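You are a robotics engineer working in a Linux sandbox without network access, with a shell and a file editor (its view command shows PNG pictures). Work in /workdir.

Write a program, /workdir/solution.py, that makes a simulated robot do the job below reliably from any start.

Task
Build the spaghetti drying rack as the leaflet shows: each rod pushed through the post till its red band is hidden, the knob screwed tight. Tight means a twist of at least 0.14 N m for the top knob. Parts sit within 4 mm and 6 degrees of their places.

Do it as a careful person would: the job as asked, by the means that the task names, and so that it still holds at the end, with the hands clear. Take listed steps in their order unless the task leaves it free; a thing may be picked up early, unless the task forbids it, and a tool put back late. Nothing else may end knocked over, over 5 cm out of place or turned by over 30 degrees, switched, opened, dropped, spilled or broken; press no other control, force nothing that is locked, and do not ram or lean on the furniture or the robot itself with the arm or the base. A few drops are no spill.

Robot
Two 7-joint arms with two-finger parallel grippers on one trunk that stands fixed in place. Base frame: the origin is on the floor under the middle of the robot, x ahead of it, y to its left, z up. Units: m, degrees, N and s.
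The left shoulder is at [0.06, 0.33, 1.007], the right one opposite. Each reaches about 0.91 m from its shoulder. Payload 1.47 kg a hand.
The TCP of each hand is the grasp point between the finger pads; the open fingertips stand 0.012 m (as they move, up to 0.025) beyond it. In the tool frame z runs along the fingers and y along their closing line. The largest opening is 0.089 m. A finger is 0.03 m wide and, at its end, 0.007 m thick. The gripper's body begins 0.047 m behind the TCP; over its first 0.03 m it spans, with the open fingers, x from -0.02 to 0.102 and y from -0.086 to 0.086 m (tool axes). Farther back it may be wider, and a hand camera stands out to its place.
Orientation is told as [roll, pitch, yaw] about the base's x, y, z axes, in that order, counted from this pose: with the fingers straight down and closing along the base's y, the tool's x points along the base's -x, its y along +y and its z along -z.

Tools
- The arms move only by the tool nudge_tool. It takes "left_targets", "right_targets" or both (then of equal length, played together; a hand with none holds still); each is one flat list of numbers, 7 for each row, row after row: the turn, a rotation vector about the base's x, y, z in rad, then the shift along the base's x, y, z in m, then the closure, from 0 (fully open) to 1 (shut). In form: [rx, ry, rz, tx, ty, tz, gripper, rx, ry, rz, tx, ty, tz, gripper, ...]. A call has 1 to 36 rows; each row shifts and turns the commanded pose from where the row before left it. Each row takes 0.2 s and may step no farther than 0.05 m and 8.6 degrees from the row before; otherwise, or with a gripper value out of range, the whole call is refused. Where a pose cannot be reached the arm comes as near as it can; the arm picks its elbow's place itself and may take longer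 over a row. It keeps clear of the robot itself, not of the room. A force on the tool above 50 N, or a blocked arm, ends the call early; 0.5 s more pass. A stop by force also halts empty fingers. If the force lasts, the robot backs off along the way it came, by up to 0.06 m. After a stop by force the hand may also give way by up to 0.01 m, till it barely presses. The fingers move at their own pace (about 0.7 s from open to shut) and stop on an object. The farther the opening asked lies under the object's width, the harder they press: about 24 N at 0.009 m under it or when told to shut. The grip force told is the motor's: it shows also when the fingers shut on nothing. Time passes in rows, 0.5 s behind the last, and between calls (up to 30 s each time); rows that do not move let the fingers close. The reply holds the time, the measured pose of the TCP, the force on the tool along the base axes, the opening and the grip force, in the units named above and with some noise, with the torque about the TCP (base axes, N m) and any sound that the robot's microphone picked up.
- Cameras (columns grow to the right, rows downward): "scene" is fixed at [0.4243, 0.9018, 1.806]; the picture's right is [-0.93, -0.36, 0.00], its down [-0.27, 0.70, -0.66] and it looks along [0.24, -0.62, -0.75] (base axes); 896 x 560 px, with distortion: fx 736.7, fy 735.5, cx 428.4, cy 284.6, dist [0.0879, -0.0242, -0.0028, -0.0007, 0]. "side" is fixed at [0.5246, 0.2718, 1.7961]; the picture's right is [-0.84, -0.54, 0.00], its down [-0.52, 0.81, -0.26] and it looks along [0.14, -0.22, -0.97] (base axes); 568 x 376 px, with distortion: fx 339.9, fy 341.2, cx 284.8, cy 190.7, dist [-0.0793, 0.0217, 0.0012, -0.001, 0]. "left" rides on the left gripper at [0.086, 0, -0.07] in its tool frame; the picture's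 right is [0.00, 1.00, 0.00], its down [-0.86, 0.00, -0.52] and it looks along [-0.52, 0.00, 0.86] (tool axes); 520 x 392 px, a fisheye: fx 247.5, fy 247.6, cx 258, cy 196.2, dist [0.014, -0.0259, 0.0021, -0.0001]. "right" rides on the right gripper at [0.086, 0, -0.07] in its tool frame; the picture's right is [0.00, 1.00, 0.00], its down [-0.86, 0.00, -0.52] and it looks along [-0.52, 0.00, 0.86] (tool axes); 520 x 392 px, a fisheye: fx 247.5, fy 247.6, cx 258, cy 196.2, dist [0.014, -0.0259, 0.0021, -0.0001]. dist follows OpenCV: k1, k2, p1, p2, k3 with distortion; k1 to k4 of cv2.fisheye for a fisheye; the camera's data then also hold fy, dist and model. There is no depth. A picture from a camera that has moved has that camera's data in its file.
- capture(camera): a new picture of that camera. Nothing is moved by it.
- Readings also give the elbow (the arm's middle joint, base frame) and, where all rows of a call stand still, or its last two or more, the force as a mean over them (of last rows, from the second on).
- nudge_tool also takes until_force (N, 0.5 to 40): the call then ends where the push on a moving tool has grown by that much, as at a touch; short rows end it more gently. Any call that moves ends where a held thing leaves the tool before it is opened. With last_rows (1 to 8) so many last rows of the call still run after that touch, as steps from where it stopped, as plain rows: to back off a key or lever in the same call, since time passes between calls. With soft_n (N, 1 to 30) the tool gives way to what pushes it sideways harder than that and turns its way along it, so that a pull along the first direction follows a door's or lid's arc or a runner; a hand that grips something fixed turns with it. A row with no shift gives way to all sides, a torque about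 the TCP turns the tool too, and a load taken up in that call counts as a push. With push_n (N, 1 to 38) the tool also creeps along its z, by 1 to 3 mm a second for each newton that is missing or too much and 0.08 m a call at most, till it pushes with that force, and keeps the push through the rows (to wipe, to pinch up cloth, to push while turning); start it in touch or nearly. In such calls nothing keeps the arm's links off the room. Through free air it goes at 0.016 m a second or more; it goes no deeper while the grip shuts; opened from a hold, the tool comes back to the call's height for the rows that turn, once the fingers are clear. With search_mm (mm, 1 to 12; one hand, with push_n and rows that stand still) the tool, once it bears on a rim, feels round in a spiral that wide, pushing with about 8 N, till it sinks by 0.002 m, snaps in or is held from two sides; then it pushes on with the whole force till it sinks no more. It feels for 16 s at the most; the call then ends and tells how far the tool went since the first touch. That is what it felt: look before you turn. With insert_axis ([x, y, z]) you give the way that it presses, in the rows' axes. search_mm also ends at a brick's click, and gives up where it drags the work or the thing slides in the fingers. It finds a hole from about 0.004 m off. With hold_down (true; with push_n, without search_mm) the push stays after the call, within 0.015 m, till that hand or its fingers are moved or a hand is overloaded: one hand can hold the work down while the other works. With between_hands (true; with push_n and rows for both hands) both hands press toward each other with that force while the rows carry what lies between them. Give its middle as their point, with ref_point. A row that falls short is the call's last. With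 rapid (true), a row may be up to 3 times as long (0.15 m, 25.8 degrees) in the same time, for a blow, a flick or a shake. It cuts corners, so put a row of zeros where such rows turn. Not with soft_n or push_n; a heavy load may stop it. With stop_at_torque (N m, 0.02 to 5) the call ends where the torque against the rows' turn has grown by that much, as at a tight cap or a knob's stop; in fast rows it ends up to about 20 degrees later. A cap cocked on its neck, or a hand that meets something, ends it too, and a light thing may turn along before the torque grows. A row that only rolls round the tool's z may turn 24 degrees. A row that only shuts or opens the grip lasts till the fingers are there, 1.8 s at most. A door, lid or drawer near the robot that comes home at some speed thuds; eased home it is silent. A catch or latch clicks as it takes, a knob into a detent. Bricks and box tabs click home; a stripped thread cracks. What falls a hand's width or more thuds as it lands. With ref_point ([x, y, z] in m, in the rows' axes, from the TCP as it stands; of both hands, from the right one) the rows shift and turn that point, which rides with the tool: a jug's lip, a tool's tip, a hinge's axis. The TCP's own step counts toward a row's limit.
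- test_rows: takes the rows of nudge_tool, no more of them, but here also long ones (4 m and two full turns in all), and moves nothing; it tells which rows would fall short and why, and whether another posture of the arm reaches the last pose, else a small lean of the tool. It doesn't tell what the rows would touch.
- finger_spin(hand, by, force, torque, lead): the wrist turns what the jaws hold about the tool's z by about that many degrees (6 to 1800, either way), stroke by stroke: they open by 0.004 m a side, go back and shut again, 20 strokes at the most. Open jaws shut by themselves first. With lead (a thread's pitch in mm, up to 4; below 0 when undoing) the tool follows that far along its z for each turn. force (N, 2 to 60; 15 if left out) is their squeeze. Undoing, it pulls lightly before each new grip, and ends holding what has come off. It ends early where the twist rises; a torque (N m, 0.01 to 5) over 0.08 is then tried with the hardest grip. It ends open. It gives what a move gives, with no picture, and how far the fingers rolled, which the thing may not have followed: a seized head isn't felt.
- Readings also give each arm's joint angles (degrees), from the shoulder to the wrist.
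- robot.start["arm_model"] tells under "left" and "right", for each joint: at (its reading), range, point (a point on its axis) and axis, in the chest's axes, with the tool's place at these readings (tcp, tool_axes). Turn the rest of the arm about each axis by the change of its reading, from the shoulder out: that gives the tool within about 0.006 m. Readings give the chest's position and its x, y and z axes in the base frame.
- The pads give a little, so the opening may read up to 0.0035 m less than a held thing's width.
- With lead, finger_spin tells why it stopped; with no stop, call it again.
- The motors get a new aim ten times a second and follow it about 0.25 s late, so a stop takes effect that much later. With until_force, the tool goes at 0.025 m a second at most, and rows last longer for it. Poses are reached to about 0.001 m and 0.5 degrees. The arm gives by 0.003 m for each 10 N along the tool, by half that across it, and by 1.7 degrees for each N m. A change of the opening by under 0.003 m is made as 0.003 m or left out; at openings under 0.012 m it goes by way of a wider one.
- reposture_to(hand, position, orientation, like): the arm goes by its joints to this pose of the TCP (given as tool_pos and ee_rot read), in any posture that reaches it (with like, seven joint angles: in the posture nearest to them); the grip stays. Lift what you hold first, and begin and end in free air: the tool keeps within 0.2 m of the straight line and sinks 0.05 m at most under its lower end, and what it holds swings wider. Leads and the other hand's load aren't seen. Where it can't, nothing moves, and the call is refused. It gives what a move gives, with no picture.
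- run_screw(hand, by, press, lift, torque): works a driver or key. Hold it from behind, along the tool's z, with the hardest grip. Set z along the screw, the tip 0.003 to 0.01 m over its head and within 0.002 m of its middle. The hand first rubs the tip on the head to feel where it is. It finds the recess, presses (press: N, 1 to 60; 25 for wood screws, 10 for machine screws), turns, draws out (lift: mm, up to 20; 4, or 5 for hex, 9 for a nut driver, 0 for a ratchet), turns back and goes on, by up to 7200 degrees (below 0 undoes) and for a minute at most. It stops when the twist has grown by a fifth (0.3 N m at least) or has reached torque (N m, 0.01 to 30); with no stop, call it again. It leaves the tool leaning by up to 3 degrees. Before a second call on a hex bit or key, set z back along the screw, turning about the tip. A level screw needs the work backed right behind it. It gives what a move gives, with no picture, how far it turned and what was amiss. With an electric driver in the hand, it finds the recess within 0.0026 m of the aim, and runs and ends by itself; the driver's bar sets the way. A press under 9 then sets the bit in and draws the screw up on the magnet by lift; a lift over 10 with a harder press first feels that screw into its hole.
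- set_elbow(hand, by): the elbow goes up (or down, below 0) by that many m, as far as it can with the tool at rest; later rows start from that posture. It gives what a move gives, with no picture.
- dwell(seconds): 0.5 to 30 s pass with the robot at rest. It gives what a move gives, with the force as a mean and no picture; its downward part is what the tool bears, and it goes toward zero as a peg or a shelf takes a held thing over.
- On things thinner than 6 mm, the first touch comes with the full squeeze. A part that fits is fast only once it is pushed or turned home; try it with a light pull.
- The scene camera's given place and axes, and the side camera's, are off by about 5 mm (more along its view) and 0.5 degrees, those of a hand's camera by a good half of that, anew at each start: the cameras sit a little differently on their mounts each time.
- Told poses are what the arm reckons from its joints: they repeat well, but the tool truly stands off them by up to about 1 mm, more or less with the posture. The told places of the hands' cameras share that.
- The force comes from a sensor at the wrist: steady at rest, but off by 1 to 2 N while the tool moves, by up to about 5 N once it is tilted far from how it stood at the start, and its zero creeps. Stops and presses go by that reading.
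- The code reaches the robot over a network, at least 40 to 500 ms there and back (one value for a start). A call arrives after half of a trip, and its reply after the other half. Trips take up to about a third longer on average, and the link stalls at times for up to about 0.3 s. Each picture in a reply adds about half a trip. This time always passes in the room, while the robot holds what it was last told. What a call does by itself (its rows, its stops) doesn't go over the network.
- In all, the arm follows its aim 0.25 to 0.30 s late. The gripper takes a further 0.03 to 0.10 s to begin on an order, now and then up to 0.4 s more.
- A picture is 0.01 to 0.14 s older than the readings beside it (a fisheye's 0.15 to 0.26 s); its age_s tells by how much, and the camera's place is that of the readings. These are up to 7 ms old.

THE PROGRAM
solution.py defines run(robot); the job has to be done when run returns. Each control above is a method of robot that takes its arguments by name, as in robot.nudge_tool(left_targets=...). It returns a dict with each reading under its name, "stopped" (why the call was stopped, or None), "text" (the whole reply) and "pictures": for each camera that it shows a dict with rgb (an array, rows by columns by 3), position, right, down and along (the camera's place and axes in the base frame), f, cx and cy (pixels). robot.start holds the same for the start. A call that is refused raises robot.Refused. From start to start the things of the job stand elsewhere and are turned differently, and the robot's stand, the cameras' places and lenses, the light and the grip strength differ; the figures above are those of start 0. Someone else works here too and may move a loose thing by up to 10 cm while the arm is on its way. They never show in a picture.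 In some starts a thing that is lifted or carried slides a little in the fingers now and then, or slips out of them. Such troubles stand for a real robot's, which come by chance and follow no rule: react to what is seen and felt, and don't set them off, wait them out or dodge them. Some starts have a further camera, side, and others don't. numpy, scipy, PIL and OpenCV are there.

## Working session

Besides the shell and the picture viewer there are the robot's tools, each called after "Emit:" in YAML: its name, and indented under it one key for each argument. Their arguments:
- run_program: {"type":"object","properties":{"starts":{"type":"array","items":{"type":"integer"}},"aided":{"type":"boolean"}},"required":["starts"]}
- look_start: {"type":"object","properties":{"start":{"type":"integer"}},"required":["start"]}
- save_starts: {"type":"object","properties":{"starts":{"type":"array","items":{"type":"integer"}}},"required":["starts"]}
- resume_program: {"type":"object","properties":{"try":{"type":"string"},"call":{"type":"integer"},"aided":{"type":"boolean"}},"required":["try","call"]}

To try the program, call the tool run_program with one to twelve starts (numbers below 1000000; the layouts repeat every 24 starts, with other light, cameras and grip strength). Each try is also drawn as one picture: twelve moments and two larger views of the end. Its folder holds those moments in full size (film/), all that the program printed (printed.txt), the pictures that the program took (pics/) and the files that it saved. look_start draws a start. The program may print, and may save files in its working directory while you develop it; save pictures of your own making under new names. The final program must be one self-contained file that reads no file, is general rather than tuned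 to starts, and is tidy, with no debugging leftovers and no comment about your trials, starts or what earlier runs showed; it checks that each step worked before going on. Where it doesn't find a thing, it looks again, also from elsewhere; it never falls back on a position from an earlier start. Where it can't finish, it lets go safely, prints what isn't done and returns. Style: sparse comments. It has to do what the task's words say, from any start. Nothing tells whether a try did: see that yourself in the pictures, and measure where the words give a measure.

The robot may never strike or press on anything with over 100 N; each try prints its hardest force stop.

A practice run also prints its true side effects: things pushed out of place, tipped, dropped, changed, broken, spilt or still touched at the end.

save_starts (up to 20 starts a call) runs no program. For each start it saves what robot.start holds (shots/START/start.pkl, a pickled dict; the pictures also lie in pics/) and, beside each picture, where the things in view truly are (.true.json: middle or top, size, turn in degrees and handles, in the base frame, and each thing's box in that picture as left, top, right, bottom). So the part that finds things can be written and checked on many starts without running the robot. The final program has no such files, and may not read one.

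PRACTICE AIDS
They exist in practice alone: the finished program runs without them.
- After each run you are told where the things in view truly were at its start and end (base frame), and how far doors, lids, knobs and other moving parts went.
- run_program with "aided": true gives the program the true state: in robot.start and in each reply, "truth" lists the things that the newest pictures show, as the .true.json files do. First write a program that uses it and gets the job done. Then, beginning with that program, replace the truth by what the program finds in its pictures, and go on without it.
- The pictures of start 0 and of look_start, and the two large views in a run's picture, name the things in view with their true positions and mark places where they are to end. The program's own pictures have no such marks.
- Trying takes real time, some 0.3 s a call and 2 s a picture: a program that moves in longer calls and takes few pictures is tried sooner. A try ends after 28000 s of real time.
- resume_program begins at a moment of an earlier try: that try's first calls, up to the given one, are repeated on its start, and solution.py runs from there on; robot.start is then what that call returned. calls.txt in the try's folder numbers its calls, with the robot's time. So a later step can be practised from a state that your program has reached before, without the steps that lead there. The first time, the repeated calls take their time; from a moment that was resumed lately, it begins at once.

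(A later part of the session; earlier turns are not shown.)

View /workdir/dev/v/a.png

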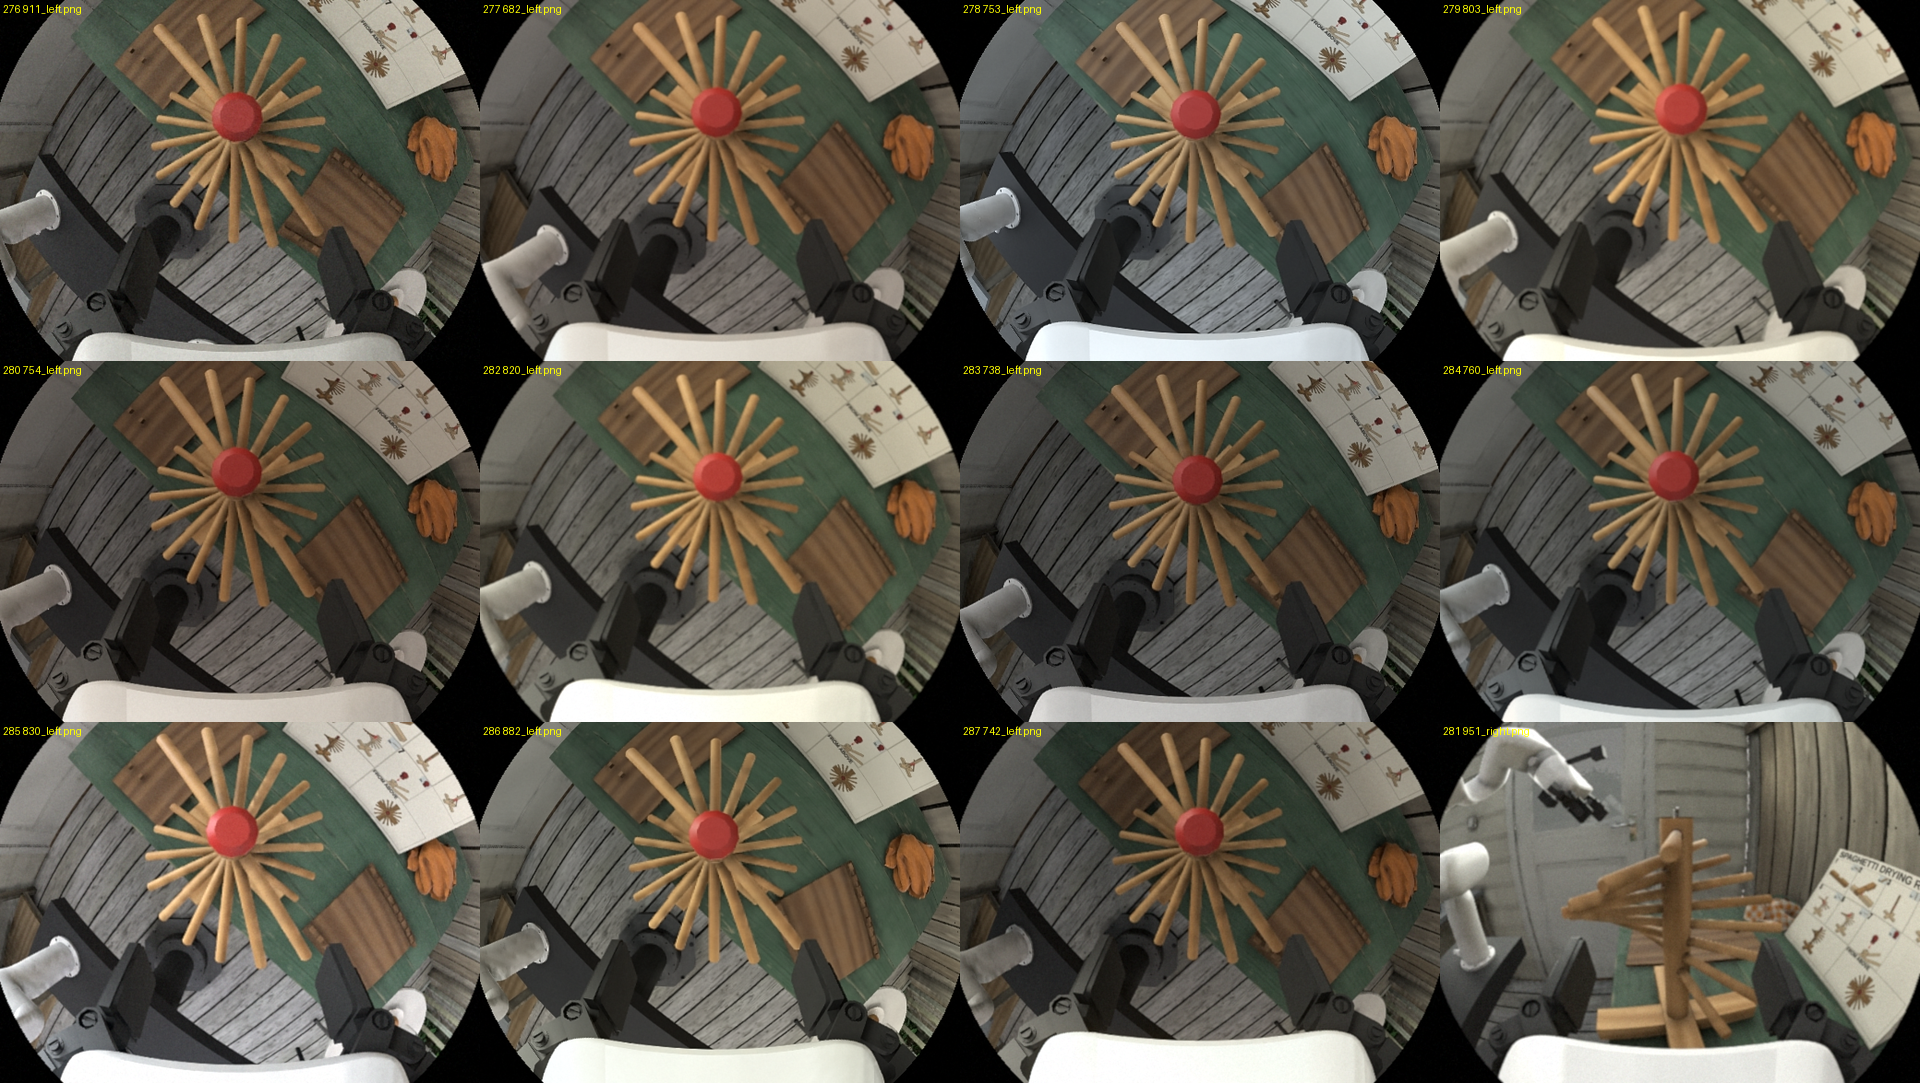

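View /workdir/dev/v/b.png

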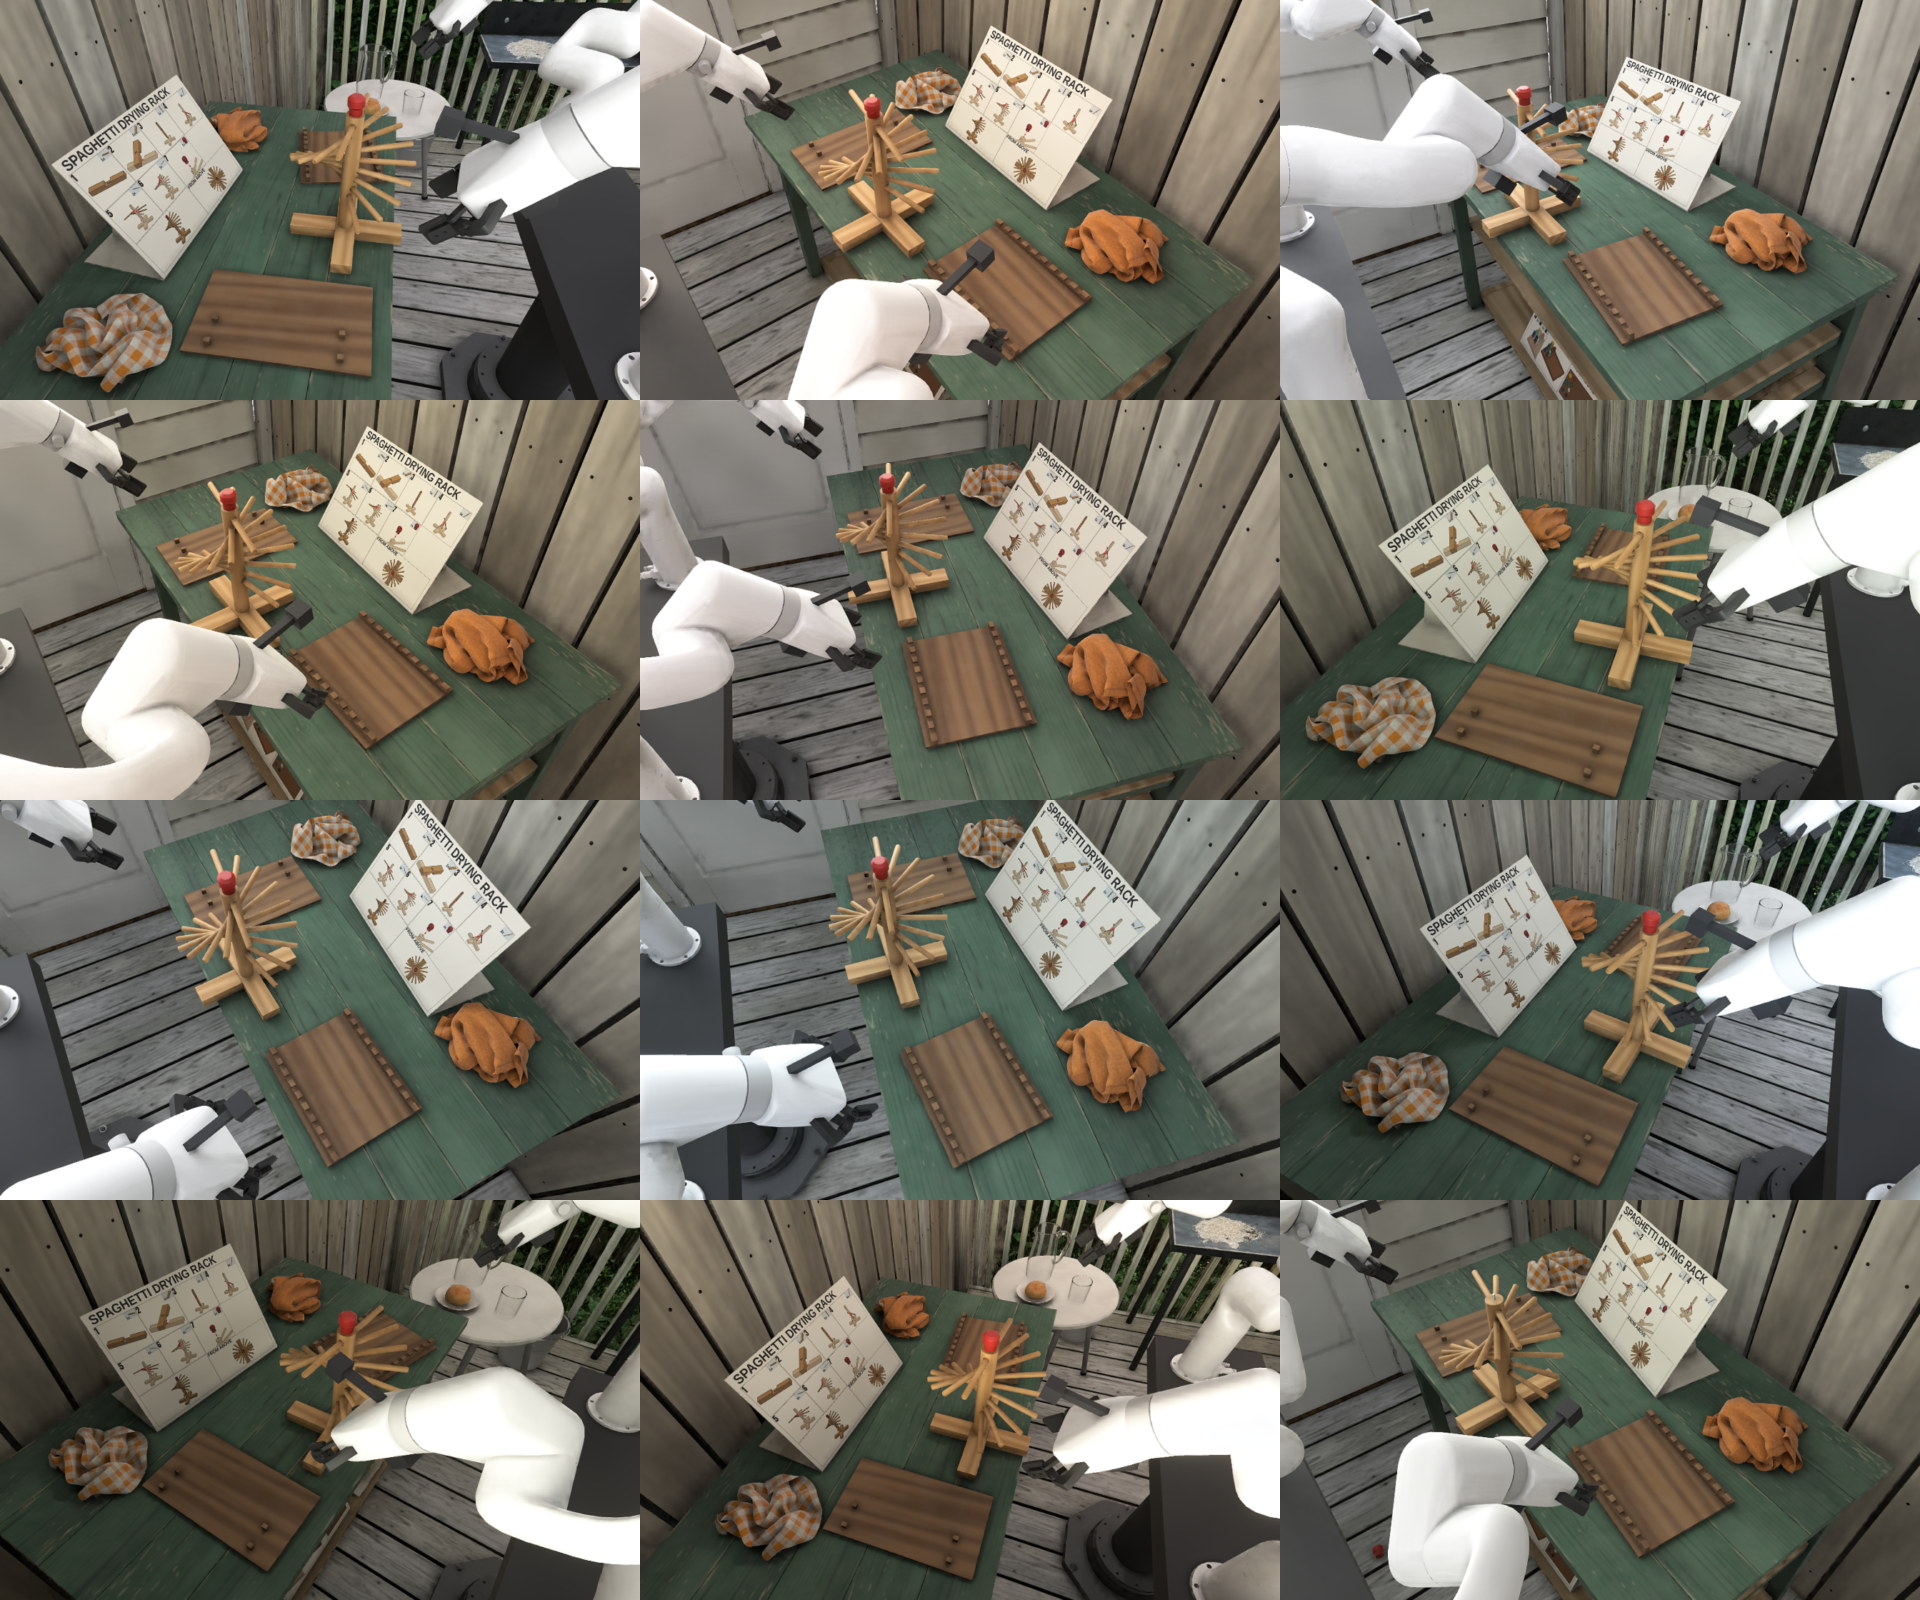

